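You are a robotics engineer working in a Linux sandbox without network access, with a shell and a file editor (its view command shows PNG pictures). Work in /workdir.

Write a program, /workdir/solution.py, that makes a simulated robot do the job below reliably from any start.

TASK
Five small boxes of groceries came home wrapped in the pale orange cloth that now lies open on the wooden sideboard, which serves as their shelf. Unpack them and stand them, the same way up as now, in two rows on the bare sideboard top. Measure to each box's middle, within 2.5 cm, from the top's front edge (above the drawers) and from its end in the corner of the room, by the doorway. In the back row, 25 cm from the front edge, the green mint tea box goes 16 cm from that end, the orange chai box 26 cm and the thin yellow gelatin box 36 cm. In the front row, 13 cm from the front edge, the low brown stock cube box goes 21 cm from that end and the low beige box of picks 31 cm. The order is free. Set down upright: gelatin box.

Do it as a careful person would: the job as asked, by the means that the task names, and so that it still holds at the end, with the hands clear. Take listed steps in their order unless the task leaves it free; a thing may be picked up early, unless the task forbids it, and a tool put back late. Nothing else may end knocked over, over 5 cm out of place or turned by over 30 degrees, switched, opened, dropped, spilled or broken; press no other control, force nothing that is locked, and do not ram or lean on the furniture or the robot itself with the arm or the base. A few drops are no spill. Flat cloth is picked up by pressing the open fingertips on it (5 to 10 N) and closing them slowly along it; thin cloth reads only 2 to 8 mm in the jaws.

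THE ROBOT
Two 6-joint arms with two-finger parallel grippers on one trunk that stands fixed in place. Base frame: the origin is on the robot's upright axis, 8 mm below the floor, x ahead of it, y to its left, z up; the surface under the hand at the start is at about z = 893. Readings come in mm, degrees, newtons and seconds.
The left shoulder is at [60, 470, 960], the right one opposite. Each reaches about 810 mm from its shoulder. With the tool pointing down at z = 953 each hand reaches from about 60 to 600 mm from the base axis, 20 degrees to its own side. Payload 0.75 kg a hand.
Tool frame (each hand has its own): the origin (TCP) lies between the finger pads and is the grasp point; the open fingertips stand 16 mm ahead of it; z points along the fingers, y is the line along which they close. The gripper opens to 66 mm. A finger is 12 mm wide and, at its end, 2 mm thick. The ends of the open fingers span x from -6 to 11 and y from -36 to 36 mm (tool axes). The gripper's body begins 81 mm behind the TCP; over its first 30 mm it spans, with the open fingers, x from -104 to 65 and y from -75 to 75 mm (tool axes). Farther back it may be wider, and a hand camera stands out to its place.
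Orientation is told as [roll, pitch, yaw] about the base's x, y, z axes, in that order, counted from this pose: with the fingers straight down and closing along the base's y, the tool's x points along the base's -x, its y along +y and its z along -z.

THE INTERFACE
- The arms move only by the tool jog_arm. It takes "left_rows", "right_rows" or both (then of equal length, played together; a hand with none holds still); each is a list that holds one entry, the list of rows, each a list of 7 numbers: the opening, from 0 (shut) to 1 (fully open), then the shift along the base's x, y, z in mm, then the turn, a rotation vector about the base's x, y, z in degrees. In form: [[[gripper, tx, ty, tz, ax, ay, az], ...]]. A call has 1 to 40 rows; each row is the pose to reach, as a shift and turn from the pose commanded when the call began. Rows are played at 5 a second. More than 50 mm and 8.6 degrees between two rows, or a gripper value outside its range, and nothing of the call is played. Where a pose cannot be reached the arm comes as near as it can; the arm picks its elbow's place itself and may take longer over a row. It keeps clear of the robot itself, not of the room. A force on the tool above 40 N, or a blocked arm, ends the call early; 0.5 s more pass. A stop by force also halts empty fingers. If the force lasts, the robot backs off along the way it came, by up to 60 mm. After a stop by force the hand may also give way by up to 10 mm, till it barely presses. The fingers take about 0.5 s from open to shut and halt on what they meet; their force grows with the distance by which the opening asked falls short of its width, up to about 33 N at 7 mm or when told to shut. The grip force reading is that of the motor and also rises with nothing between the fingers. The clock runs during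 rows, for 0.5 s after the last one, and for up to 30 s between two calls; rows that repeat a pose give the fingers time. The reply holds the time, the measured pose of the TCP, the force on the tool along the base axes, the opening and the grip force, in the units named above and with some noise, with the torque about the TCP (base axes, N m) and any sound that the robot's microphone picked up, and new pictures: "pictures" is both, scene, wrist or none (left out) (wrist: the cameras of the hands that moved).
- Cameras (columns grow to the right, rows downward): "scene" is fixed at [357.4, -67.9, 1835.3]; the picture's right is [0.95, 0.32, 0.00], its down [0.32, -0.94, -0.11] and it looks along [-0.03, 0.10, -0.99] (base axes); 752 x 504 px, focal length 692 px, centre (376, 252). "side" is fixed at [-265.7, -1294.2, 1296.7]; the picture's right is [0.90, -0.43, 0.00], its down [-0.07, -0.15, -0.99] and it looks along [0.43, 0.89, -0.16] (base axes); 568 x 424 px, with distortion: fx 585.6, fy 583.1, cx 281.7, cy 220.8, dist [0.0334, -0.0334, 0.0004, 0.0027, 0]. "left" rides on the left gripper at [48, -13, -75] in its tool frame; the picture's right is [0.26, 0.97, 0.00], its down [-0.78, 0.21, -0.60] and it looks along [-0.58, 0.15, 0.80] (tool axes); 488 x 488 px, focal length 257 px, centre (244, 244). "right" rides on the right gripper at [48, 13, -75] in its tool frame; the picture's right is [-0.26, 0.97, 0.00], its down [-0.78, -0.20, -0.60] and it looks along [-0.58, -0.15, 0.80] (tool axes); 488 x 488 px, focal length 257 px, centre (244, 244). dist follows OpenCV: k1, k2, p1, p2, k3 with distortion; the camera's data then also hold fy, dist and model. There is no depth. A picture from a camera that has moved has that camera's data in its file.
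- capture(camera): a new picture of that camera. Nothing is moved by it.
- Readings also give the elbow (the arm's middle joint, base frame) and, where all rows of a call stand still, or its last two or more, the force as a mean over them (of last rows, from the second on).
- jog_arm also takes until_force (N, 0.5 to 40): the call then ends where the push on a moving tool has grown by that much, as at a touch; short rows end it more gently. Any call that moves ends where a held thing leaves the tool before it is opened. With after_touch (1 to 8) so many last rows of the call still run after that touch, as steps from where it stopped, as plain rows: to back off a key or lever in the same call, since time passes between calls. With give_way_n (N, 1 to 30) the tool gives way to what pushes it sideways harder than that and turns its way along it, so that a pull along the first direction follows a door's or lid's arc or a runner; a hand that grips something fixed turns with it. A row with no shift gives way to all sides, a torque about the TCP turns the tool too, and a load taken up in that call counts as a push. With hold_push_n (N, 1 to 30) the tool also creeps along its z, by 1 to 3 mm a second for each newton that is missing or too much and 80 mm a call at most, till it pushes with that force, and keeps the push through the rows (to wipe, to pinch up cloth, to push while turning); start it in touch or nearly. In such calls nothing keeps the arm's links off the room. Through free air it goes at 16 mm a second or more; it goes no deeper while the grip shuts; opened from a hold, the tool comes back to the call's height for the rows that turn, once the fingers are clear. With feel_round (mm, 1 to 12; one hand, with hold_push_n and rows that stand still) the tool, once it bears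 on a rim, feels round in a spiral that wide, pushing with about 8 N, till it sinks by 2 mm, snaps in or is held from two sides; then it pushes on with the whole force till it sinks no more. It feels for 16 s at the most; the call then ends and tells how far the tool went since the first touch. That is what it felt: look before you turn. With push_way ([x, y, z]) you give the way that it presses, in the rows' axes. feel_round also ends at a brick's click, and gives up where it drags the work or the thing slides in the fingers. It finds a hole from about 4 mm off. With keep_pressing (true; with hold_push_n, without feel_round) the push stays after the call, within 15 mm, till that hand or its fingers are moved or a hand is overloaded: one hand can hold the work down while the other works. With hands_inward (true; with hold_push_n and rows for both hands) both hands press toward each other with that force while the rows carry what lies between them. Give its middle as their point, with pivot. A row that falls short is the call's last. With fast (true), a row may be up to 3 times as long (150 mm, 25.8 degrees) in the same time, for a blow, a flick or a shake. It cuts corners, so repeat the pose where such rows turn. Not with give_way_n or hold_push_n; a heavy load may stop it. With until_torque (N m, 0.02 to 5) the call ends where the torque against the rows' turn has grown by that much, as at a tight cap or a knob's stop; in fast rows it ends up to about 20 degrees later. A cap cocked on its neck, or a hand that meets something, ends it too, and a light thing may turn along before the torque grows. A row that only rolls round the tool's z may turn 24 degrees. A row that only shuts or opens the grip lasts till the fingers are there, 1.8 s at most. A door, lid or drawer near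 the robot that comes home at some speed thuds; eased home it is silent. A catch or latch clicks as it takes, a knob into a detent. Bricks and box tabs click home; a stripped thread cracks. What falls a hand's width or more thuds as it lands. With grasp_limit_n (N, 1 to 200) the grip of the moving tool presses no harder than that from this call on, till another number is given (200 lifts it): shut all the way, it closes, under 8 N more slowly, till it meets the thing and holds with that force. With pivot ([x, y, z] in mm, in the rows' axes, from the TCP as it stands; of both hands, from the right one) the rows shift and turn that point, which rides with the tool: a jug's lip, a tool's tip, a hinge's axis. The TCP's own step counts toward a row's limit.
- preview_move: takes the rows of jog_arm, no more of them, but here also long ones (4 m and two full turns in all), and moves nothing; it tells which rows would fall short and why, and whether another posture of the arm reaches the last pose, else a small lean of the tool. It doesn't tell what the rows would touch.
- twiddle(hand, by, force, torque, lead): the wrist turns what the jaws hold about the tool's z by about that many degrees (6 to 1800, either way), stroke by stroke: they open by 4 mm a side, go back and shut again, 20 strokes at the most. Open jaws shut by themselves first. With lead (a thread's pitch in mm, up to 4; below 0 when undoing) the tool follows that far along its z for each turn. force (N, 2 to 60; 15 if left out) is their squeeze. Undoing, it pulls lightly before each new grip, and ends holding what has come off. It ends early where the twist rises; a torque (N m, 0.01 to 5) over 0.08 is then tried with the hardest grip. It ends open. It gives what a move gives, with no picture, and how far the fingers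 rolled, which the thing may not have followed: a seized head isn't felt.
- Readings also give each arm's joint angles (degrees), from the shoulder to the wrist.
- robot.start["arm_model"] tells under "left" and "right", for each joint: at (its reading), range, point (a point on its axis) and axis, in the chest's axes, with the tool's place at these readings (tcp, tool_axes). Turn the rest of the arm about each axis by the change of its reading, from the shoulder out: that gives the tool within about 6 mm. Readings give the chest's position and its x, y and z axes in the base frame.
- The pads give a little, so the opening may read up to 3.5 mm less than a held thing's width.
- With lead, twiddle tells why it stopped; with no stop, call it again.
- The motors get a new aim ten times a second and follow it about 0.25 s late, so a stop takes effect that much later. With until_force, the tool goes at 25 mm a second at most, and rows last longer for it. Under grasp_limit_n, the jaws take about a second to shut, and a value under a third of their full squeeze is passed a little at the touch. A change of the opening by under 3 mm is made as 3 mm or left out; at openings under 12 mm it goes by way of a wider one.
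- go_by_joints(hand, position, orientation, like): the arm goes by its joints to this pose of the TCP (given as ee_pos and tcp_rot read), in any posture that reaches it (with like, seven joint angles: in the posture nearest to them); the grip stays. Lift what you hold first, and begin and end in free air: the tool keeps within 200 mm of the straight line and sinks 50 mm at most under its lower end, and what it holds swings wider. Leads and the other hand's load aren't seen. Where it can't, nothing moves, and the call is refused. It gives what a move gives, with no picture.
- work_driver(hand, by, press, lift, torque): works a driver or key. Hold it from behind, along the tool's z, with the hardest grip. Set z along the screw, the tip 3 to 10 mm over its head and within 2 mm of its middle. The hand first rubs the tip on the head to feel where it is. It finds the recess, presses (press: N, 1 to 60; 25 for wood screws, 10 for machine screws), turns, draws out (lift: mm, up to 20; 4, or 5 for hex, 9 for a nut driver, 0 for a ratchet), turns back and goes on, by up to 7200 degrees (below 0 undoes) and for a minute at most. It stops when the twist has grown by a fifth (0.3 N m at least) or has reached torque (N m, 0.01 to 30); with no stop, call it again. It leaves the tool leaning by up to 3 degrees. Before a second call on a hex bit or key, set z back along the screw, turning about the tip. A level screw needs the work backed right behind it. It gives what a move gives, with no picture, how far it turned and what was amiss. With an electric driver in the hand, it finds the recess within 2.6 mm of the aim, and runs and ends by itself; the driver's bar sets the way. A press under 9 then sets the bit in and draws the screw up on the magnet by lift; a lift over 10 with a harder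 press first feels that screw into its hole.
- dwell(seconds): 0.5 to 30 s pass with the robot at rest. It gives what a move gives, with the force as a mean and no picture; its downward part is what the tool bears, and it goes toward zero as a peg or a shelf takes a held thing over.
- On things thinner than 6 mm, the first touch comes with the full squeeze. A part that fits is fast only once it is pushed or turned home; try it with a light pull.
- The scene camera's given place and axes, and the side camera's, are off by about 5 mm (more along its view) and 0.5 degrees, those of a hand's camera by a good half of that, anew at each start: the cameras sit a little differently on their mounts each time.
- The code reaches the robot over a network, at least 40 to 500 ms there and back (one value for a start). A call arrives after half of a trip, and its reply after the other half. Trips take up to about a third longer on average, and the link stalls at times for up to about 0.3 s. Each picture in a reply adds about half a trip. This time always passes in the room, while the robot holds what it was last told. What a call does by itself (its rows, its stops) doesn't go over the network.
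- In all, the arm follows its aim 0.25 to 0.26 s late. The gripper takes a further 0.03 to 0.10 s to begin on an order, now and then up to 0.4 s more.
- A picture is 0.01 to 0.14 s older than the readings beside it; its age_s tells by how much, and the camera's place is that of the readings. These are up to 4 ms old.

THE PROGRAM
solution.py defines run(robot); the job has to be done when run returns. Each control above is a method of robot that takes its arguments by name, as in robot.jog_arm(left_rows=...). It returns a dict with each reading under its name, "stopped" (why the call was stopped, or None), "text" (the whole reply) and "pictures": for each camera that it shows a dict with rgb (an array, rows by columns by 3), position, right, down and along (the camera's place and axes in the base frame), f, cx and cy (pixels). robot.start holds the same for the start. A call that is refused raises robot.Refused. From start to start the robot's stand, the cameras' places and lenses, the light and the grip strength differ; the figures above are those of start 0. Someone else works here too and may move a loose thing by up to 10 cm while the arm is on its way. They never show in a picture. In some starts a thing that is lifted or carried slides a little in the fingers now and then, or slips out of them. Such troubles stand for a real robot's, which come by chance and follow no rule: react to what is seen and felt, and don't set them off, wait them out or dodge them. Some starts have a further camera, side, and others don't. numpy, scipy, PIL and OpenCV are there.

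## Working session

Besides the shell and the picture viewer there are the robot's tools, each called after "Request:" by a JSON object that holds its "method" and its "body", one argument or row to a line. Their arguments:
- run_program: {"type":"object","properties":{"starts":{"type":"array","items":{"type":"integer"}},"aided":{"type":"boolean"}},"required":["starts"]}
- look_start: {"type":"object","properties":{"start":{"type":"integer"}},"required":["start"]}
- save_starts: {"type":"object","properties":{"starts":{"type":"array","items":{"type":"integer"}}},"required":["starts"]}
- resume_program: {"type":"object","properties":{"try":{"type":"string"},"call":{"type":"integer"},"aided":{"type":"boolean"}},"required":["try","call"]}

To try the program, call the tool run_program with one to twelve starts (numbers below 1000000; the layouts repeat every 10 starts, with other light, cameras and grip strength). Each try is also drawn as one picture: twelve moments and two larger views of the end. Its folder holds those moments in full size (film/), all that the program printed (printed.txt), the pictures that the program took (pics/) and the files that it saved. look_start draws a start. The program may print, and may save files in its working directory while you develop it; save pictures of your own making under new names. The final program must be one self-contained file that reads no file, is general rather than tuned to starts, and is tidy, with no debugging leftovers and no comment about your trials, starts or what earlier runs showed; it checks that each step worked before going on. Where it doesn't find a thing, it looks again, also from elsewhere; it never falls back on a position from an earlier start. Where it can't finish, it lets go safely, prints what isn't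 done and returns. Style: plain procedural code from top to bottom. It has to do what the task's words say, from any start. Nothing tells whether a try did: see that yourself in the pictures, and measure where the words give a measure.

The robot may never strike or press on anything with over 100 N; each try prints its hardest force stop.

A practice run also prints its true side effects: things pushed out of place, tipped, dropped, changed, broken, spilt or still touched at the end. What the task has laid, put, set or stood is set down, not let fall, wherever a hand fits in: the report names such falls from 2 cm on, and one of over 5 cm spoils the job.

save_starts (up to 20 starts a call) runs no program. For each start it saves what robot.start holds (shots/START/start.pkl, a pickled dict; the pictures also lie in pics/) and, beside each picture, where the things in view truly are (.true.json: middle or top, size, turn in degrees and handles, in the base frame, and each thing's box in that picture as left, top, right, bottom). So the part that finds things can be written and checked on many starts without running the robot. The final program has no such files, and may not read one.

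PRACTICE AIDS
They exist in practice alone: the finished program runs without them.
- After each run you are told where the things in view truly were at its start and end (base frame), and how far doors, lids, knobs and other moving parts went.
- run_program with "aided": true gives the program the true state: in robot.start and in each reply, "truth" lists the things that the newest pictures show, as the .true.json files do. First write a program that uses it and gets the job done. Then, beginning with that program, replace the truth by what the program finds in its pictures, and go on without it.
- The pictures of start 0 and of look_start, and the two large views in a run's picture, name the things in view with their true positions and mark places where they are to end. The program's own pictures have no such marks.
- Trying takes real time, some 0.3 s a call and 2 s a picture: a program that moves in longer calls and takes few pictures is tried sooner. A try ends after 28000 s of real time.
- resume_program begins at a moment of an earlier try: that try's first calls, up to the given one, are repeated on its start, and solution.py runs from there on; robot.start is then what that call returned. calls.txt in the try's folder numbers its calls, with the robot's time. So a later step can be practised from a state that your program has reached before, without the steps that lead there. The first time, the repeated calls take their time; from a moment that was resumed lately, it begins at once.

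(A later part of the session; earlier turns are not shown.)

```bash
cd /workdir; mkdir -p dev; cat > dev/common.py <<'E'
import pickle, json, glob, numpy as np, cv2
from PIL import Image
def load(s):
    d=pickle.load(open(f'/workdir/shots/{s}/start.pkl','rb'))
    T={}
    for f in glob.glob(f'/workdir/shots/{s}/pics/*.true.json'):
        for t in json.load(open(f))['things']: T[t['name']]=t
    return d,T
def proj(p,X):
    X=np.asarray(X,float)-np.asarray(p['position'])
    z=X@np.asarray(p['along'])
    return np.stack([p['cx']+p['f']*(X@np.asarray(p['right']))/z,p['cy']+p['f']*(X@np.asarray(p['down']))/z],-1)
def frame(T):
    t=T['sideboard top'];a=np.radians(t['yaw'])
    u=-np.array([np.cos(a),np.sin(a),0]);v=np.array([u[1],-u[0],0])
    return np.array(t['top'],float),u,v
def mosaic(ims,cols,fn=None,scale=1):
    H=max(i.shape[0] for i in ims);W=max(i.shape[1] for i in ims)
    rows=(len(ims)+cols-1)//cols
    M=np.zeros((rows*H,cols*W,3),np.uint8)
    for k,i in enumerate(ims): M[(k//cols)*H:(k//cols)*H+i.shape[0],(k%cols)*W:(k%cols)*W+i.shape[1]]=i
    if scale!=1: M=cv2.resize(M,None,fx=scale,fy=scale,interpolation=cv2.INTER_AREA if scale<1 else cv2.INTER_CUBIC)
    if fn: Image.fromarray(M).save(fn)
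    return M
E
cd dev; python3 -c "
from common import *
ims=[]
for s in [0,4,9,12,13,14,15,16,17,18]:
    d,T=load(s);p=d['pictures']['scene'];c,u,v=frame(T)
    U,V=np.meshgrid(np.arange(-100,800,1.25),np.arange(-260,260,1.25))
    X=c+U[...,None]*u+V[...,None]*v
    m=proj(p,X).astype(np.float32)
    im=cv2.remap(p['rgb'],m[...,0],m[...,1],cv2.INTER_LINEAR)
    for vv in(-183,200): cv2.line(im,(0,int((vv+260)/1.25)),(719,int((vv+260)/1.25)),(255,0,0),1)
    cv2.line(im,(int(770/1.25),0),(int(770/1.25),500),(255,0,0),1)
    ims.append(im)
mosaic(ims[:6],2,'../v/a.png')
"

```

```text
(no output)
```

View /workdir/v/a.png

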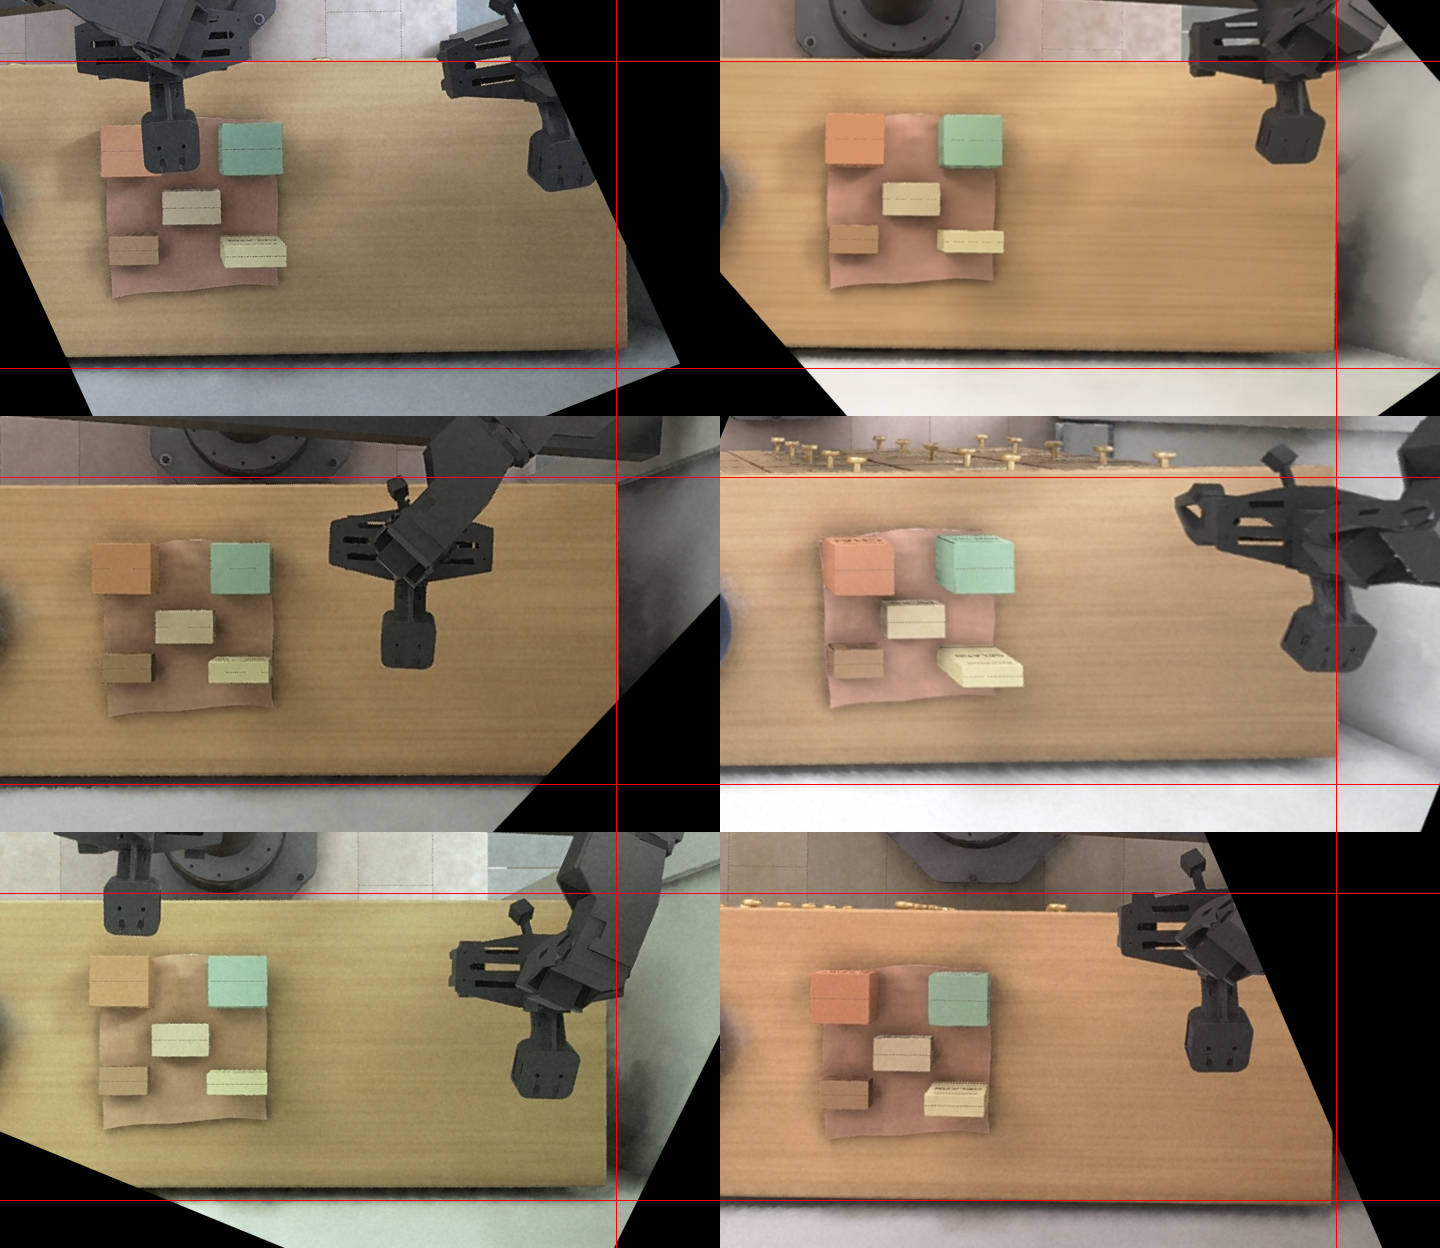

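```bash
cd /workdir/dev; python3 -c "
from common import *
ims=[]
for s in [1,13,16]:
    d,T=load(s);ims+= [d['pictures']['right']['rgb']]
for s in [1,13,16]:
    d,T=load(s);ims+= [d['pictures']['left']['rgb']]
mosaic(ims,3,'../v/a.png')
"
cat > kin.py <<'E'
import numpy as np
from scipy.spatial.transform import Rotation as Rot
from common import *
def need(sh,tcp,dirn):
    for th in range(0,70):
        t=np.radians(th)
        w=tcp+200*(np.cos(t)*np.array([0,0,1.])+np.sin(t)*dirn)
        if np.linalg.norm(w-sh)<595: return th
    return 99
for s in range(10):
    d,T=load(s);c,u,v=frame(T)
    L=np.array([60,470,960.]);R=np.array([60,-470,960.])
    out=[]
    G={'mint tea box':(160,250),'chai box':(260,250),'gelatin box':(360,250),'stock cubes box':(210,130),'picks box':(310,130)}
    for n,(a,b) in G.items():
        t=T[n];p=np.array(t['centre']);p[2]=t['foot_top_z'][1]-15
        g=c+u*(670.5-a)+v*(b-182.5);g[2]=p[2]
        up=np.array([0,0,30.])
        out.append(f"{n[:5]} L{need(L,p+up,u):2d} R{need(R,p+up,-u):2d} G{need(L,g+up,u):2d}")
    print(s,' | '.join(out))
E
python3 kin.py
```

```text
0 mint  L 1 R14 G 0 | chai  L38 R 0 G 1 | gelat L44 R40 G30 | stock L99 R 0 G 0 | picks L36 R 4 G 0
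1 mint  L 0 R25 G 0 | chai  L34 R 0 G 0 | gelat L37 R60 G21 | stock L99 R16 G 0 | picks L30 R19 G 0
2 mint  L 0 R27 G 0 | chai  L19 R 0 G 0 | gelat L12 R64 G 0 | stock L43 R18 G 0 | picks L11 R21 G 0
3 mint  L 0 R30 G 0 | chai  L33 R 0 G 0 | gelat L31 R99 G11 | stock L69 R29 G 0 | picks L27 R28 G 0
4 mint  L 0 R29 G 0 | chai  L28 R 0 G 0 | gelat L24 R99 G 3 | stock L57 R25 G 0 | picks L21 R25 G 0
5 mint  L 0 R34 G 0 | chai  L19 R 0 G 0 | gelat L11 R99 G 0 | stock L43 R35 G 0 | picks L11 R33 G 0
6 mint  L 0 R40 G 0 | chai  L17 R 3 G 0 | gelat L14 R99 G 0 | stock L45 R38 G 0 | picks L11 R38 G 0
7 mint  L 0 R36 G 0 | chai  L13 R 0 G 0 | gelat L 4 R99 G 0 | stock L35 R35 G 0 | picks L 4 R34 G 0
8 mint  L 0 R29 G 0 | chai  L16 R 0 G 0 | gelat L 9 R69 G 0 | stock L39 R21 G 0 | picks L 8 R24 G 0
9 mint  L 0 R24 G 0 | chai  L21 R 0 G 0 | gelat L11 R62 G 0 | stock L43 R17 G 0 | picks L12 R19 G 0
```

View /workdir/v/a.png

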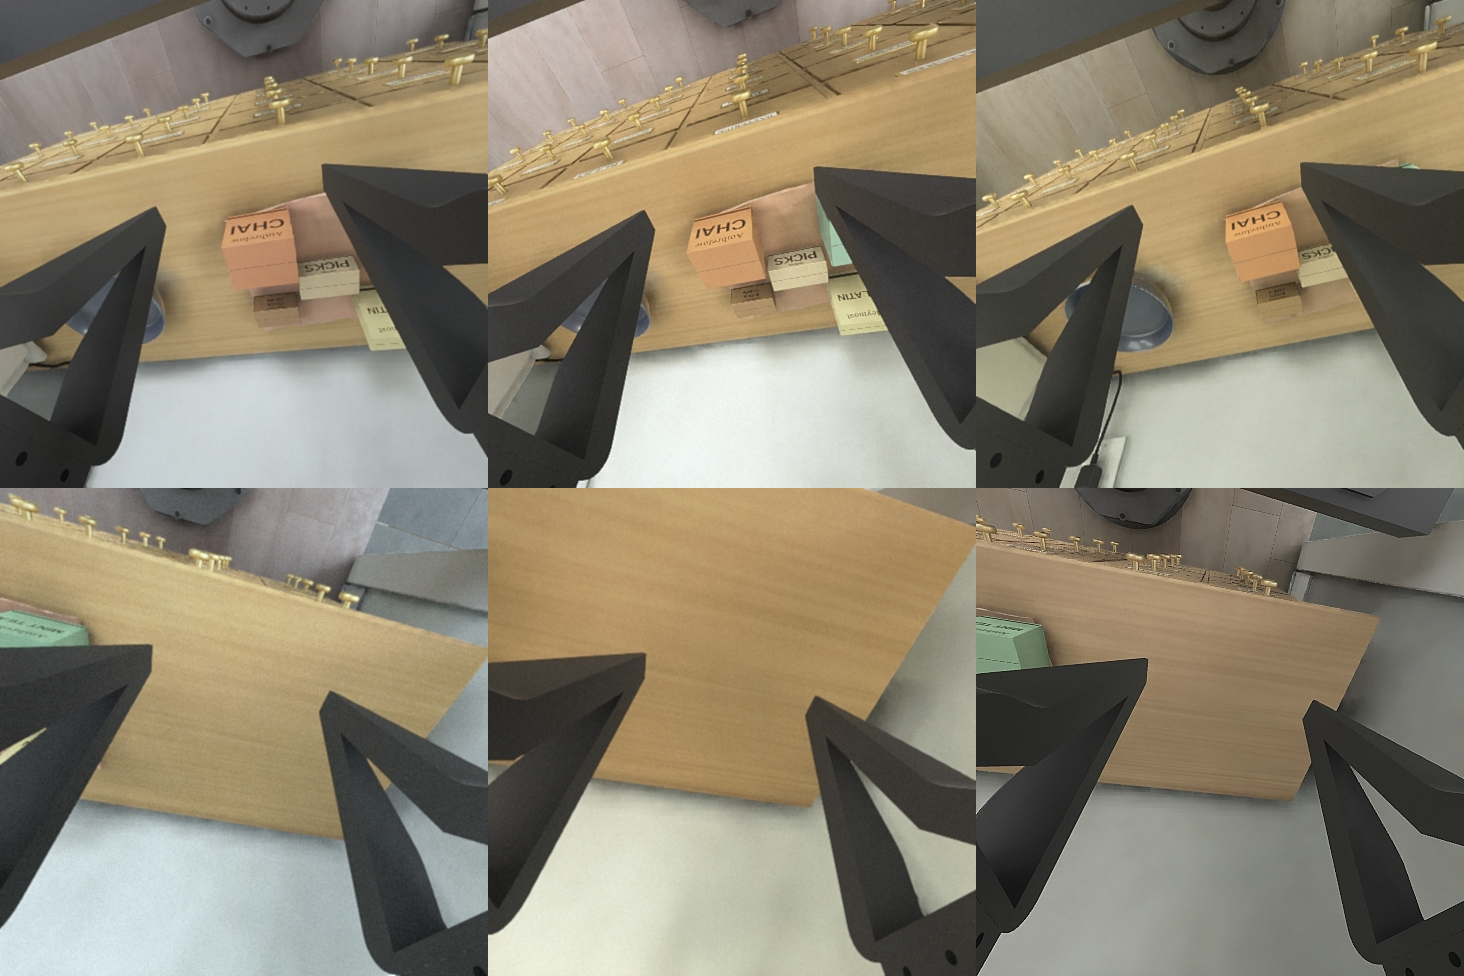

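```bash
cd /workdir
cat > solution.py <<'E'
import numpy as np, pickle, os, sys, time
from scipy.spatial.transform import Rotation as Rot
R0=np.diag([-1.,1,-1])
S={}
LOG=[]
def pose(h):
    r=S['r']
    return np.array(r[h+'_ee_pos'],float), Rot.from_euler('xyz',r[h+'_tcp_rot'],degrees=True).as_matrix()@R0
def move(robot,h,p,R,g=1,pic='none',step=35,hold=1,tag='',**kw):
    p0,Rn=pose(h)
    d=np.asarray(p)-p0; w=Rot.from_matrix(R@Rn.T).as_rotvec(degrees=True)
    n=int(max(1,np.ceil(np.linalg.norm(d)/step),np.ceil(np.linalg.norm(w)/7)))
    rows=[[g]+list(d*k/n)+list(w*k/n) for k in range(1,n+1)]
    rows+= [rows[-1]]*hold
    r=getattr(robot,'jog_arm')(**{h+'_rows':[[[float(x) for x in q] for q in rows]]},pictures=pic,**kw)
    S['r']=r
    p1,R1=pose(h)
    print(tag,h,'t',r['time_s'],'err',np.round(p1-p,1),np.round(Rot.from_matrix(R1@R.T).as_rotvec(degrees=True),1),'F',r[h+'_force'],'q',r[h+'_joint angles'],r['stopped'])
    if pic!='none': LOG.append((tag,h,dict(r)))
    return r
def ori(u,side,tilt):
    z=-np.cos(tilt)*np.array([0,0,1.])-np.sin(tilt)*u
    x=side*(np.cos(tilt)*u-np.sin(tilt)*np.array([0,0,1.]))
    return np.stack([x,np.cross(z,x),z],1)
def run(robot):
    print(os.getcwd(), os.path.exists('/workdir/dev/common.py'))
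    S['r']=robot.start
    T={t['name']:t for t in (robot.start['truth']['things'] if isinstance(robot.start['truth'],dict) else robot.start['truth'])}
    a=np.radians(T['sideboard top']['yaw']);u=-np.array([np.cos(a),np.sin(a),0]);v=np.array([u[1],-u[0],0])
    LOG.append(('start','left',dict(robot.start)))
    Y=np.array([0,1.,0])
    PL=np.array([140,230,1120.]);PR=np.array([140,-230,1120.])
    move(robot,'right',PR,ori(-Y,1,0),tag='park',pic='wrist')
    move(robot,'left',PL,ori(Y,1,0),tag='park',pic='both')
    print(S['r']['text'])
    for g in (0.5,0,1):
        move(robot,'left',PL,ori(Y,1,0),g=g,hold=4,tag=f'grip{g}',pic='wrist')
    def top(n):
        t=T[n];return np.array(t['centre'][:2]+[t['foot_top_z'][1]],float)
    Z=np.array([0,0,1.])
    R=ori(u,1,0)
    move(robot,'left',top('mint tea box')+Z*140,R,tag='mint140',pic='wrist')
    for hgt in (80,40,40,40,28):
        move(robot,'left',top('mint tea box')+Z*hgt,R,tag=f'mint{hgt}',pic='wrist')
    R=ori(u,1,np.radians(44))
    move(robot,'left',top('mint tea box')+Z*110+u*40,R,tag='up')
    for hgt in (70,45):
        move(robot,'left',top('gelatin box')+Z*hgt+u*hgt*.7,R,tag=f'gel{hgt}',pic='both')
    move(robot,'left',PL,ori(Y,1,0),tag='park')
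    R=ori(-u,1,0)
    for hgt in (140,80,40,40):
        move(robot,'right',top('chai box')+Z*hgt,R,tag=f'chai{hgt}',pic='wrist')
    R=ori(-u,1,np.radians(25))
    move(robot,'right',top('chai box')+Z*100,R,tag='up')
    for hgt in (100,50):
        move(robot,'right',top('stock cubes box')+Z*hgt-u*hgt*.4,R,tag=f'stock{hgt}',pic='both')
    r=robot.capture(camera='side');LOG.append(('side','right',dict(r)));print(r['text'])
    print(robot.preview_move(right_rows=[[[1,200,100,0,0,0,0]]])['text'])
    pickle.dump(LOG,open('log.pkl','wb'))
E
```

```text
(no output)
```

Request:
{"method": "run_program", "body": {
  "starts": [0],
  "aided": true
}}

```text
start 0: the program ran to its end; ended at 54 s after 24 calls; force stops 0; side effects: none; picture: runs/002_start0/film.png
truly, at the start (base frame, mm): mint tea box middle [394.0, 25.0, 928.0], turned 84.0 degrees; sideboard top top [446.0, -184.0, 893.0], turned -96.0 degrees; chai box middle [380.0, -115.0, 928.0], turned 84.0 degrees; gelatin box middle [513.0, 12.0, 938.0], turned 84.0 degrees; stock cubes box middle [499.0, -127.0, 913.0], turned 84.0 degrees; picks box middle [456.0, -52.0, 913.0], turned 84.0 degrees; microfibre cloth middle [456.0, -52.0, 896.0], its own corners [[558.0, -161.0, 896.0], [567.0, 43.0, 897.0], [361.0, 52.0, 896.0], [352.0, -152.0, 896.0]], 100% lying open; batteries drawer middle [404.0, -72.0, 760.0], slid to 0.0 (shut 0.0, open 260.0); matches drawer middle [425.0, 142.0, 760.0], slid to 0.0 (shut 0.0, open 260.0); tealights drawer middle [446.0, 356.0, 760.0], slid to 0.0 (shut 0.0, open 260.0); key dish middle [429.0, -353.0, 911.0], turned 84.0 degrees; bulbs drawer middle [382.0, -285.0, 760.0], slid to 0.0 (shut 0.0, open 260.0)
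truly, at the end (base frame, mm): mint tea box middle [394.0, 25.0, 928.0], turned 84.0 degrees; sideboard top top [446.0, -184.0, 893.0], turned -96.0 degrees; chai box middle [380.0, -115.0, 928.0], turned 84.0 degrees; gelatin box middle [513.0, 12.0, 938.0], turned 84.0 degrees; stock cubes box middle [499.0, -127.0, 913.0], turned 84.0 degrees; picks box middle [456.0, -52.0, 913.0], turned 84.0 degrees; microfibre cloth middle [456.0, -52.0, 896.0], its own corners [[558.0, -161.0, 896.0], [567.0, 43.0, 897.0], [361.0, 52.0, 896.0], [352.0, -152.0, 896.0]], 100% lying open; key dish middle [429.0, -353.0, 911.0], turned 84.0 degrees; batteries drawer middle [404.0, -72.0, 760.0], slid to 0.0 (shut 0.0, open 260.0); bulbs drawer middle [382.0, -285.0, 760.0], slid to 0.0 (shut 0.0, open 260.0); air fryer plug middle [596.0, -480.0, 1058.0], turned -96.0 degrees; matches drawer middle [425.0, 142.0, 760.0], slid to 0.0 (shut 0.0, open 260.0); air fryer cord middle [571.0, -560.0, 923.0]; pencils drawer middle [361.0, -499.0, 760.0], slid to 0.0 (shut 0.0, open 260.0)
truly, parts that move: batteries drawer slides from 0 (shut) to 260 (open) mm: 0 at the start, 0 to 0 on the way, 0 at the end; matches drawer slides from 0 (shut) to 260 (open) mm: 0 at the start, 0 to 0 on the way, 0 at the end; tealights drawer slides from 0 (shut) to 260 (open) mm: 0 at the start, 0 to 0 on the way, 0 at the end; bulbs drawer slides from 0 (shut) to 260 (open) mm: 0 at the start, 0 to 0 on the way, 0 at the end; air fryer temperature dial turns from 0 (shut) to 270 (open) degrees: 0 at the start, 0 to 0 on the way, 0 at the end; pegs drawer slides from 0 (shut) to 260 (open) mm: 0 at the start, 0 to 0 on the way, 0 at the end; stamps drawer slides from 0 (shut) to 260 (open) mm: 0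 at the start, 0 to 0 on the way, 0 at the end; pencils drawer slides from 0 (shut) to 260 (open) mm: 0 at the start, 0 to 0 on the way, 0 at the end
-18.9, 0.0, 98.1, -0.1, 101.2, -18.7] None
grip1 left t 14.7 err [-0.4 -0.5  0.1] [-0.  -0.1 -0.1] F [2.7, -10.4, 6.4] q [71.7, -19.0, 0.0, 98.1, -0.1, 100.9, -18.5] None
mint140 left t 17.9 err [-42.   35.7   3.9] [-1.  -0.2  1.4] F [0.1, -0.6, 2.6] q [54.3, 41.8, 0.0, 16.6, 0.5, 120.7, -40.1] None
mint80 left t 19.3 err [-37.6  33.4  56.6] [-1.1 -0.2  1.4] F [1.3, -4.0, 6.9] q [54.1, 41.4, 0.0, 19.0, 0.5, 118.7, -40.3] None
mint40 left t 21.6 err [-2.9  1.7  0.1] [ 0.4  0.6 -0.4] F [-13.4, 15.8, -3.7] q [53.2, 51.6, 0.0, 19.4, 0.2, 109.7, -43.2] None
mint40 left t 23.3 err [ 1.1 -1.  -1.2] [-0.  -0.3 -0.2] F [-9.1, 12.2, -2.4] q [53.2, 53.4, 0.0, 16.1, -0.2, 110.3, -43.2] None
mint40 left t 25.0 err [ -0.3   0.7 -19.5] [1.6 1.1 0. ] F [7.4, -10.4, -0.2] q [53.1, 52.4, 0.0, 21.7, -0.1, 107.9, -42.9] None
mint28 left t 26.6 err [ 1.2 -1.1 -3.6] [0.2 0.2 0. ] F [20.5, -27.7, 5.6] q [53.1, 50.4, 0.0, 24.9, 0.0, 105.1, -42.9] None
up left t 29.4 err [ 4.1 -2.4  4.6] [-0.6  0.8  1.7] F [17.5, -13.6, 5.1] q [37.0, 17.0, 0.0, 75.9, 40.8, 65.9, -67.0] None
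gel70 left t 31.4 err [-5.5  2.9 15.5] [-1.4 -1.3 -0.2] F [-26.7, 13.5, -10.3] q [29.7, 40.4, 0.0, 39.1, 40.7, 80.5, -66.7] None
gel45 left t 33.6 err [-0.6  1.9  0. ] [0.  0.3 0.1] F [-22.9, 15.1, -6.7] q [31.4, 44.7, 0.0, 38.6, 39.9, 77.9, -66.4] None
park left t 37.9 err [ 3.5 -7.2  3. ] [ 0.3 -0.4 -0.8] F [5.0, -12.2, 6.7] q [71.7, -17.3, 0.0, 96.0, -0.5, 101.5, -19.3] None
chai140 right t 40.9 err [-4.5 -2.7  0.6] [ 0.5 -0.2 -0.1] F [-17.5, -17.8, -14.4] q [48.1, 26.5, 0.0, 44.8, 0.2, 108.3, -35.9] None
chai80 right t 42.8 err [  1.    2.3 -14.7] [-1.3  1.4 -0.1] F [18.2, 20.0, 7.3] q [48.0, 26.6, 0.0, 59.3, 0.2, 96.0, -36.0] None
chai40 right t 44.4 err [ 0.  -2.   1.3] [0.  0.1 0.5] F [15.6, 17.6, 5.4] q [47.8, 24.1, 0.0, 67.8, 0.1, 88.1, -36.8] None
chai40 right t 46.0 err [ 1.  -2.3  1.3] [-0.  -0.2  0. ] F [6.9, 6.7, -0.1] q [47.8, 24.1, 0.0, 67.9, -0.2, 88.0, -36.3] None
up right t 48.3 err [ 1.7  4.  -1.2] [ 0.1  0.1 -0.9] F [14.5, 14.3, 5.5] q [41.4, 11.0, 0.0, 80.0, 17.4, 70.6, -44.9] None
stock100 right t 50.2 err [-3.6 -5.1 10.4] [ 1.1 -0.8 -0.1] F [-19.0, -8.8, -7.6] q [26.7, 22.4, 0.0, 66.7, 22.1, 76.5, -59.9] None
stock50 right t 52.3 err [ 1.7 -1.5  8.1] [ 0.5 -0.4  0. ] F [3.2, 1.0, 6.1] q [28.9, 27.4, 0.0, 68.6, 21.9, 69.9, -60.3] None
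taken
right hand would fall short: row 1 (row 1: the arm is stretched; short by 144.0 mm and 0.0 degrees; no clear posture reaches the last pose from here)
```

```bash
cd /workdir; ls runs runs/002_start0 runs/002_start0/pics | head -60; head -32 runs/002_start0/printed.txt; cat runs/002_start0/calls.txt | cut -c1-200 | head
```

```text
runs:
002_start0

runs/002_start0:
calls.txt
film
film.png
log.pkl
pics
printed.txt
solution.py

runs/002_start0/pics:
000_left.json
000_left.png
000_right.json
000_right.png
000_scene.json
000_scene.png
000_side.json
000_side.png
001_right.json
001_right.png
002_left.json
002_left.png
002_scene.json
002_scene.png
003_left.json
003_left.png
004_left.json
004_left.png
005_left.json
005_left.png
007_left.json
007_left.png
008_left.json
008_left.png
009_left.json
009_left.png
011_left.json
011_left.png
012_left.json
012_left.png
013_left.json
013_left.png
016_left.json
016_left.png
016_scene.json
016_scene.png
017_left.json
017_left.png
017_scene.json
017_scene.png
019_right.json
019_right.png
021_right.json
021_right.png
022_right.json
022_right.png
023_right.json
/workdir/runs/002_start0 True
park right t 3.6 err [2.7 3.1 3.1] [-0.6  1.4 -0.6] F [4.6, 12.2, 6.7] q [70.3, -17.6, 0.0, 96.2, 1.2, 102.4, -18.9] None
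park left t 7.7 err [ 1.9 -2.7 -0.8] [0.4 0.9 0.5] F [5.0, -11.6, 5.5] q [70.8, -18.0, 0.0, 97.4, 0.7, 101.3, -18.6] None
time_s: 7.7
left_ee_pos: [141.9, 227.3, 1119.2]
left_tcp_rot: [-0.9, 0.4, -89.5]
left_force: [5.0, -11.6, 5.5]
left_moment: [-0.28, -0.13, 0.05]
left_width: 65.9
left_finger_force: 0.2
left_joint angles: [70.8, -18.0, 0.0, 97.4, 0.7, 101.3, -18.6]
left_elbow: [47.9, 504.1, 1264.2]
right_ee_pos: [142.2, -227.7, 1122.8]
right_tcp_rot: [1.5, 0.6, 90.0]
right_force: [3.4, 10.1, 4.5]
right_moment: [0.22, -0.18, -0.09]
right_width: 65.9
right_finger_force: 0.0
right_joint angles: [70.3, -17.7, 0.0, 96.5, 1.2, 102.4, -19.5]
right_elbow: [48.0, -503.0, 1264.3]
left joints allow a turn about the tool's z of: [150.0, -190.0]
chest position: [0.1, -0.1, 960.1]
chest axes: [[1.0, 0.0, 0.0], [0.0, 1.0, 0.0], [0.0, 0.0, 1.0]]
grip0.5 left t 10.1 err [-0.9  0.4 -0.3] [ 0.2  0.4 -0.3] F [5.1, -11.8, 9.5] q [71.5, -18.9, 0.0, 98.1, 0.3, 101.2, -18.8] None
grip0 left t 12.4 err [-0.9  0.4 -0.3] [ 0.3 -0.  -0.4] F [3.1, -4.1, -0.6] q [71.8, -18.9, 0.0, 98.1, -0.1, 101.2, -18.7] None
grip1 left t 14.7 err [-0.4 -0.5  0.1] [-0.  -0.1 -0.1] F [2.7, -10.4, 6.4] q [71.7, -19.0, 0.0, 98.1, -0.1, 100.9, -18.5] None
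mint140 left t 17.9 err [-42.   35.7   3.9] [-1.  -0.2  1.4] F [0.1, -0.6, 2.6] q [54.3, 41.8, 0.0, 16.6, 0.5, 120.7, -40.1] None
mint80 left t 19.3 err [-37.6  33.4  56.6] [-1.1 -0.2  1.4] F [1.3, -4.0, 6.9] q [54.1, 41.4, 0.0, 19.0, 0.5, 118.7, -40.3] None
mint40 left t 21.6 err [-2.9  1.7  0.1] [ 0.4  0.6 -0.4] F [-13.4, 15.8, -3.7] q [53.2, 51.6, 0.0, 19.4, 0.2, 109.7, -43.2] None
mint40 left t 23.3 err [ 1.1 -1.  -1.2] [-0.  -0.3 -0.2] F [-9.1, 12.2, -2.4] q [53.2, 53.4, 0.0, 16.1, -0.2, 110.3, -43.2] None
mint40 left t 25.0 err [ -0.3   0.7 -19.5] [1.6 1.1 0. ] F [7.4, -10.4, -0.2] q [53.1, 52.4, 0.0, 21.7, -0.1, 107.9, -42.9] None
mint28 left t 26.6 err [ 1.2 -1.1 -3.6] [0.2 0.2 0. ] F [20.5, -27.7, 5.6] q [53.1, 50.4, 0.0, 24.9, 0.0, 105.1, -42.9] None
1 3.6 s jog_arm
2 7.7 s jog_arm
3 10.1 s jog_arm
4 12.4 s jog_arm
5 14.7 s jog_arm
6 17.9 s jog_arm
7 19.3 s jog_arm
8 21.6 s jog_arm
9 23.3 s jog_arm
10 25.0 s jog_arm
```

View /workdir/runs/002_start0/film.png

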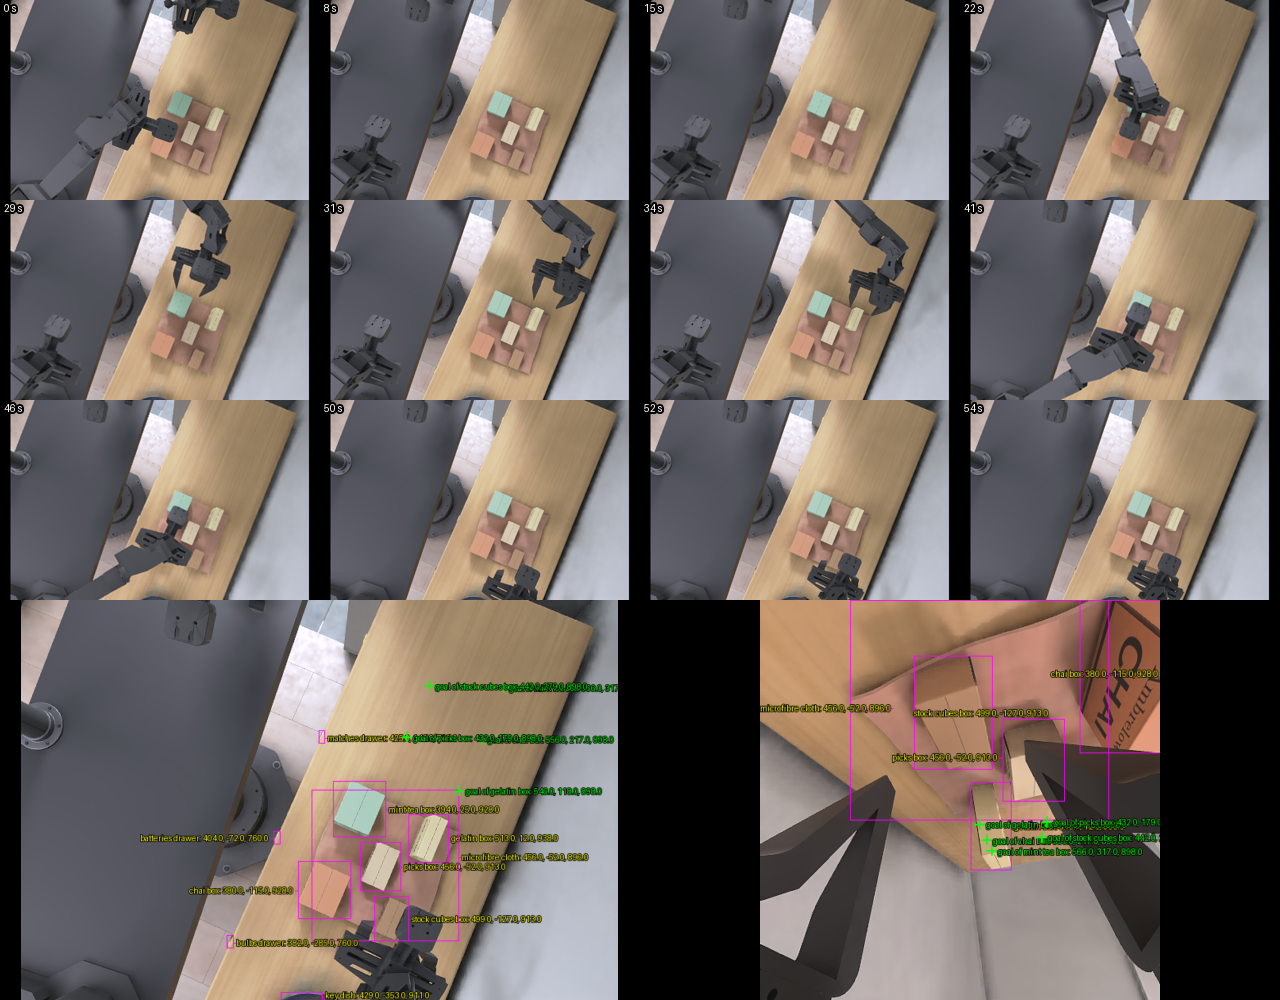

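```bash
cd /workdir/dev; cat >> common.py <<'E'
def corners(t):
    a=np.radians(t['yaw']);ex=np.array([np.cos(a),np.sin(a),0]);ey=np.array([-np.sin(a),np.cos(a),0]);ez=np.array([0,0,1.])
    L,W,H=t['size'];c=np.array(t['centre'],float)
    return np.array([c+i*L/2*ex+j*W/2*ey+k*H/2*ez for i in(-1,1) for j in(-1,1) for k in (-1,1)])
EDG=[(a,b) for a in range(8) for b in range(a+1,8) if bin(a^b).count('1')==1]
def drawbox(im,p,C,col=(255,0,0),sc=1):
    if ((C-p['position'])@p['along']).min()<5: return
    q=(proj(p,C)+.5)*sc-.5
    for a,b in EDG: cv2.line(im,tuple((q[a]*16).astype(int)),tuple((q[b]*16).astype(int)),col,1,cv2.LINE_AA,4)
E
python3 -c "
from common import *
L=pickle.load(open('../runs/002_start0/log.pkl','rb'))
d,T=load(0)
ims=[]
for tag,h,r in L:
    if h in r['pictures'] and tag not in('start','park','grip1'):
        p=r['pictures'][h];im=p['rgb'].copy()
        for n,t in T.items():
            if n.endswith('box'): drawbox(im,p,corners(t))
        cv2.putText(im,tag,(5,20),0,.7,(255,255,0),2);ims.append(im)
print(len(ims))
ims=[ims[i] for i in (0,1,2,4,7,8,9,10,11,13,14,15)]
mosaic(ims,4,'../v/a.png',scale=.9)
"

```

```text
16
```

View /workdir/v/a.png

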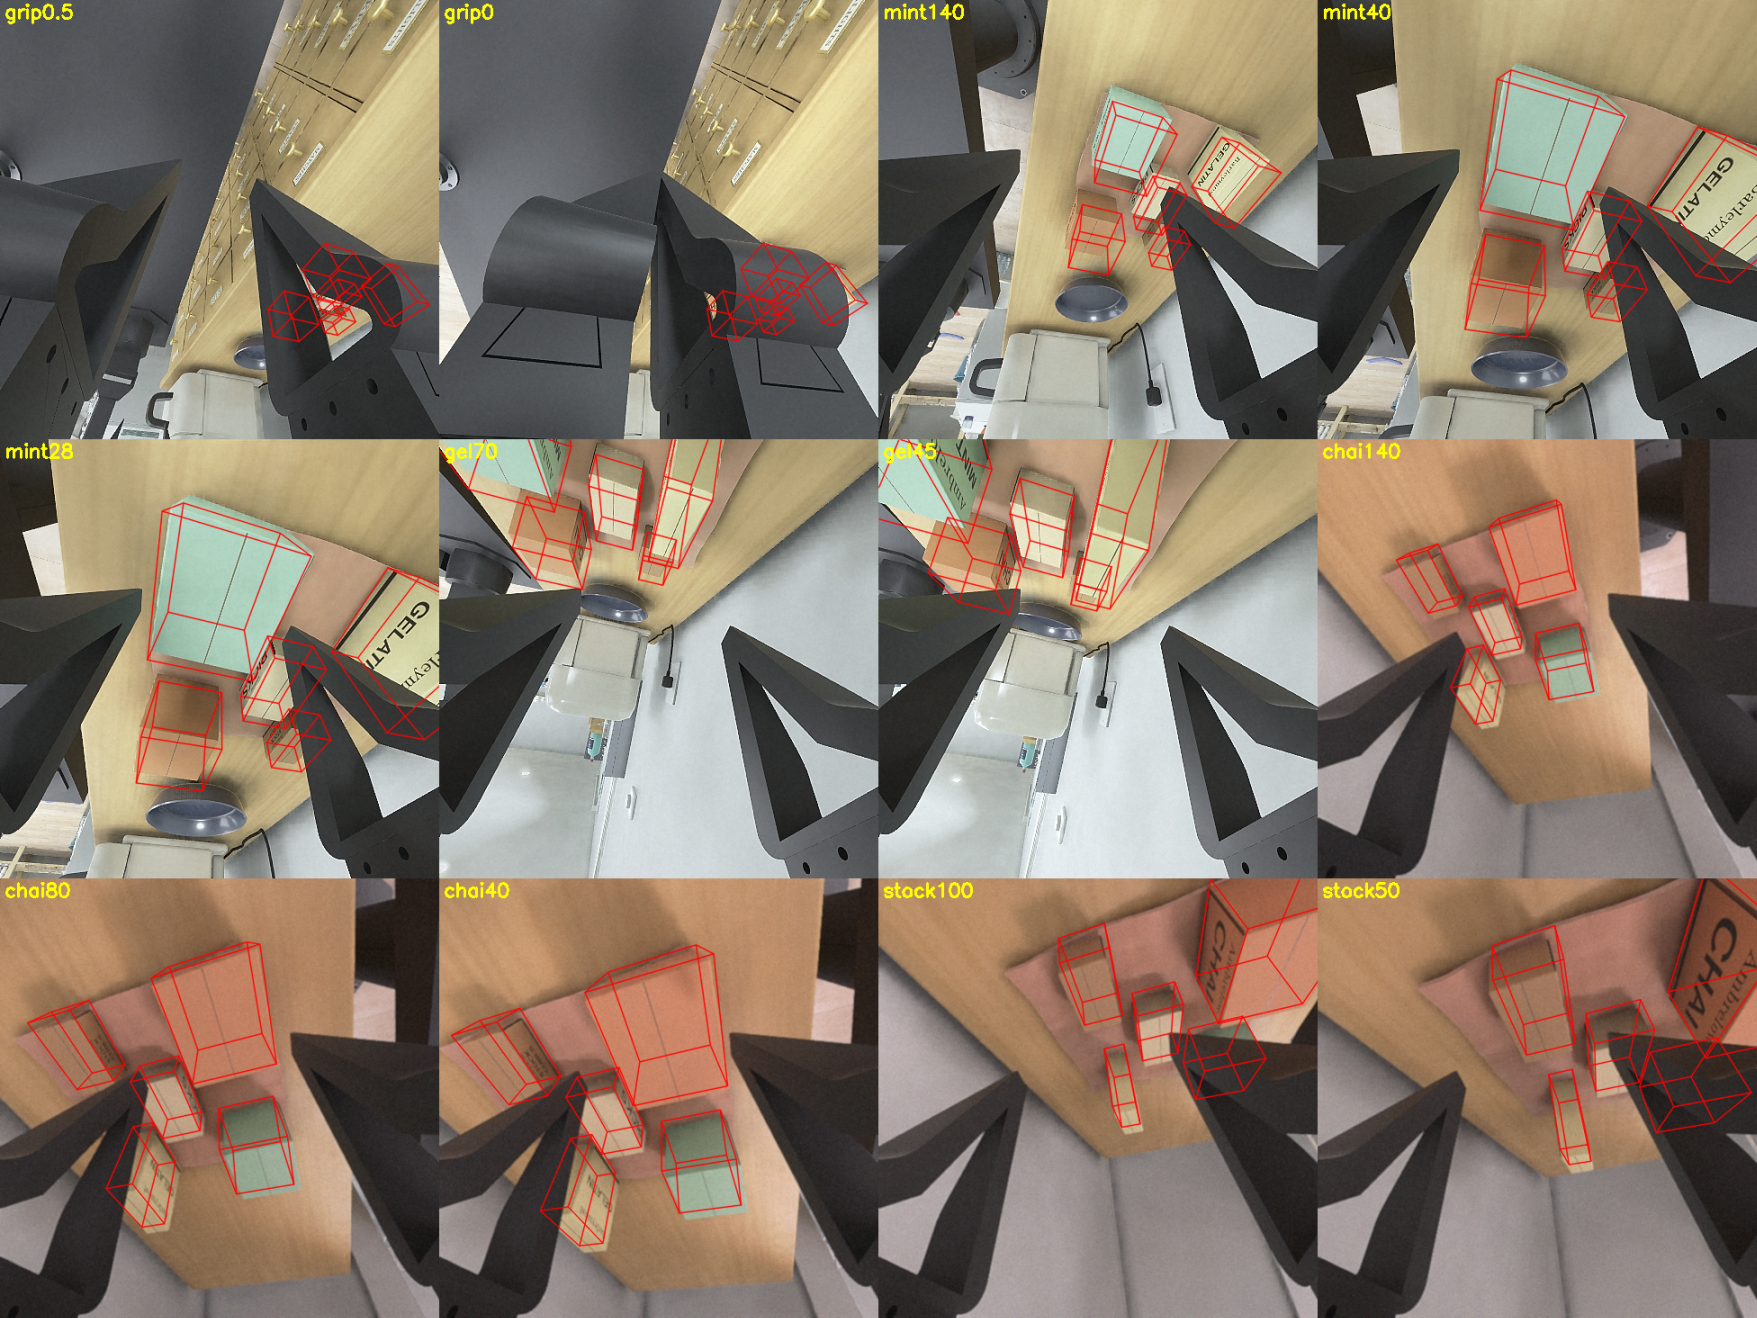

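```bash
cd /workdir
cat > solution.py <<'E'
import numpy as np, pickle, os, sys, time
from scipy.spatial.transform import Rotation as Rot
R0=np.diag([-1.,1,-1])
S={};LOG=[];C={}
def pose(r,h):
    return np.array(r[h+'_ee_pos'],float), Rot.from_euler('xyz',r[h+'_tcp_rot'],degrees=True).as_matrix()@R0
def move(robot,h,p,R,g=1,step=35,hold=1,tag='',**kw):
    p0,Rn=C[h]
    d=np.asarray(p)-p0; w=Rot.from_matrix(R@Rn.T).as_rotvec(degrees=True)
    n=int(max(1,np.ceil(np.linalg.norm(d)/step),np.ceil(np.linalg.norm(w)/7)))
    rows=[[g]+list(d*k/n)+list(w*k/n) for k in range(1,n+1)]
    rows+= [rows[-1]]*hold
    r=robot.jog_arm(**{h+'_rows':[[[float(x) for x in q] for q in rows]]},pictures='none',**kw)
    C[h]=(np.array(p,float),R)
    r=dict(r);r.pop('truth',None)
    LOG.append((tag,h,C[h],r))
    if r['stopped']: print(tag,r['stopped'])
def ori(u,side,tilt):
    z=-np.cos(tilt)*np.array([0,0,1.])-np.sin(tilt)*u
    x=side*(np.cos(tilt)*u-np.sin(tilt)*np.array([0,0,1.]))
    return np.stack([x,np.cross(z,x),z],1)
def run(robot):
    for h in('left','right'): C[h]=pose(robot.start,h)
    Y=np.array([0,1.,0]);X=np.array([1.,0,0]);Z=np.array([0,0,1.])
    move(robot,'right',[140,-230,1120.],ori(-Y,1,0),tag='park')
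    P=np.array([420,120,1050.]);R=ori(Y,1,np.radians(15))
    move(robot,'left',P,R,tag='go')
    for k in range(3):
        r=dict(robot.dwell(seconds=1));r.pop('truth',None);LOG.append(('dwell','left',C['left'],r))
    for name,ax in (('x',X),('y',Y),('z',Z)):
        for a in list(range(3,19,3))+list(range(15,-19,-3))+list(range(-15,1,3)):
            move(robot,'left',P+ax*a,R,tag=f'{name}{a}',hold=0)
    rng=np.random.default_rng(0)
    for k in range(40):
        move(robot,'left',P+rng.uniform(-30,30,3)*[1,1,.7]+Z*5,Rot.from_rotvec(rng.normal(0,4,3),degrees=True).as_matrix()@R,tag='rnd',step=[35,10][k%2],hold=[1,0][k%2])
    pickle.dump((robot.start['arm_model'],LOG),open('log.pkl','wb'))
E
```

```text
(no output)
```

Request:
{"method": "run_program", "body": {
  "starts": [1]
}}

```text
start 1: the program ran to its end; ended at 131 s after 117 calls; force stops 0; side effects: none; picture: runs/003_start1/film.png
truly, at the start (base frame, mm): mint tea box middle [413.0, 54.0, 922.0], turned 88.0 degrees; sideboard top top [478.0, -150.0, 886.0], turned -92.0 degrees; chai box middle [408.0, -86.0, 922.0], turned 88.0 degrees; gelatin box middle [533.0, 49.0, 931.0], turned 88.0 degrees; stock cubes box middle [528.0, -90.0, 907.0], turned 88.0 degrees; picks box middle [481.0, -18.0, 907.0], turned 88.0 degrees; microfibre cloth middle [481.0, -18.0, 889.0], its own corners [[589.0, -121.0, 889.0], [585.0, 83.0, 891.0], [379.0, 80.0, 889.0], [383.0, -124.0, 889.0]], 100% lying open; batteries drawer middle [429.0, -41.0, 753.0], slid to 0.0 (shut 0.0, open 260.0); key dish middle [471.0, -320.0, 905.0], turned 88.0 degrees; matches drawer middle [437.0, 174.0, 753.0], slid to 0.0 (shut 0.0, open 260.0); tealights drawer middle [446.0, 388.0,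 753.0], slid to 0.0 (shut 0.0, open 260.0); bulbs drawer middle [420.0, -255.0, 753.0], slid to 0.0 (shut 0.0, open 260.0)
truly, at the end (base frame, mm): mint tea box middle [413.0, 54.0, 922.0], turned 88.0 degrees; sideboard top top [478.0, -150.0, 886.0], turned -92.0 degrees; chai box middle [408.0, -86.0, 922.0], turned 88.0 degrees; gelatin box middle [533.0, 49.0, 931.0], turned 88.0 degrees; stock cubes box middle [528.0, -90.0, 907.0], turned 88.0 degrees; picks box middle [481.0, -18.0, 907.0], turned 88.0 degrees; microfibre cloth middle [481.0, -18.0, 889.0], its own corners [[589.0, -121.0, 889.0], [585.0, 83.0, 891.0], [379.0, 80.0, 889.0], [383.0, -124.0, 889.0]], 100% lying open; matches drawer middle [437.0, 174.0, 753.0], slid to 0.0 (shut 0.0, open 260.0); batteries drawer middle [429.0, -41.0, 753.0], slid to 0.0 (shut 0.0, open 260.0); tealights drawer middle [446.0, 388.0, 753.0], slid to 0.0 (shut 0.0, open 260.0); key dish middle [471.0, -320.0, 905.0], turned 88.0 degrees; stamps drawer middle [437.0, 174.0, 603.0], slid to 0.0 (shut 0.0, open 260.0)
truly, parts that move: batteries drawer slides from 0 (shut) to 260 (open) mm: 0 at the start, 0 to 0 on the way, 0 at the end; matches drawer slides from 0 (shut) to 260 (open) mm: 0 at the start, 0 to 0 on the way, 0 at the end; tealights drawer slides from 0 (shut) to 260 (open) mm: 0 at the start, 0 to 0 on the way, 0 at the end; bulbs drawer slides from 0 (shut) to 260 (open) mm: 0 at the start, 0 to 0 on the way, 0 at the end; stamps drawer slides from 0 (shut) to 260 (open) mm: 0 at the start, 0 to 0 on the way, 0 at the end; pegs drawer slides from 0 (shut) to 260 (open) mm: 0 at the start, 0 to 0 on the way, 0 at the end
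```

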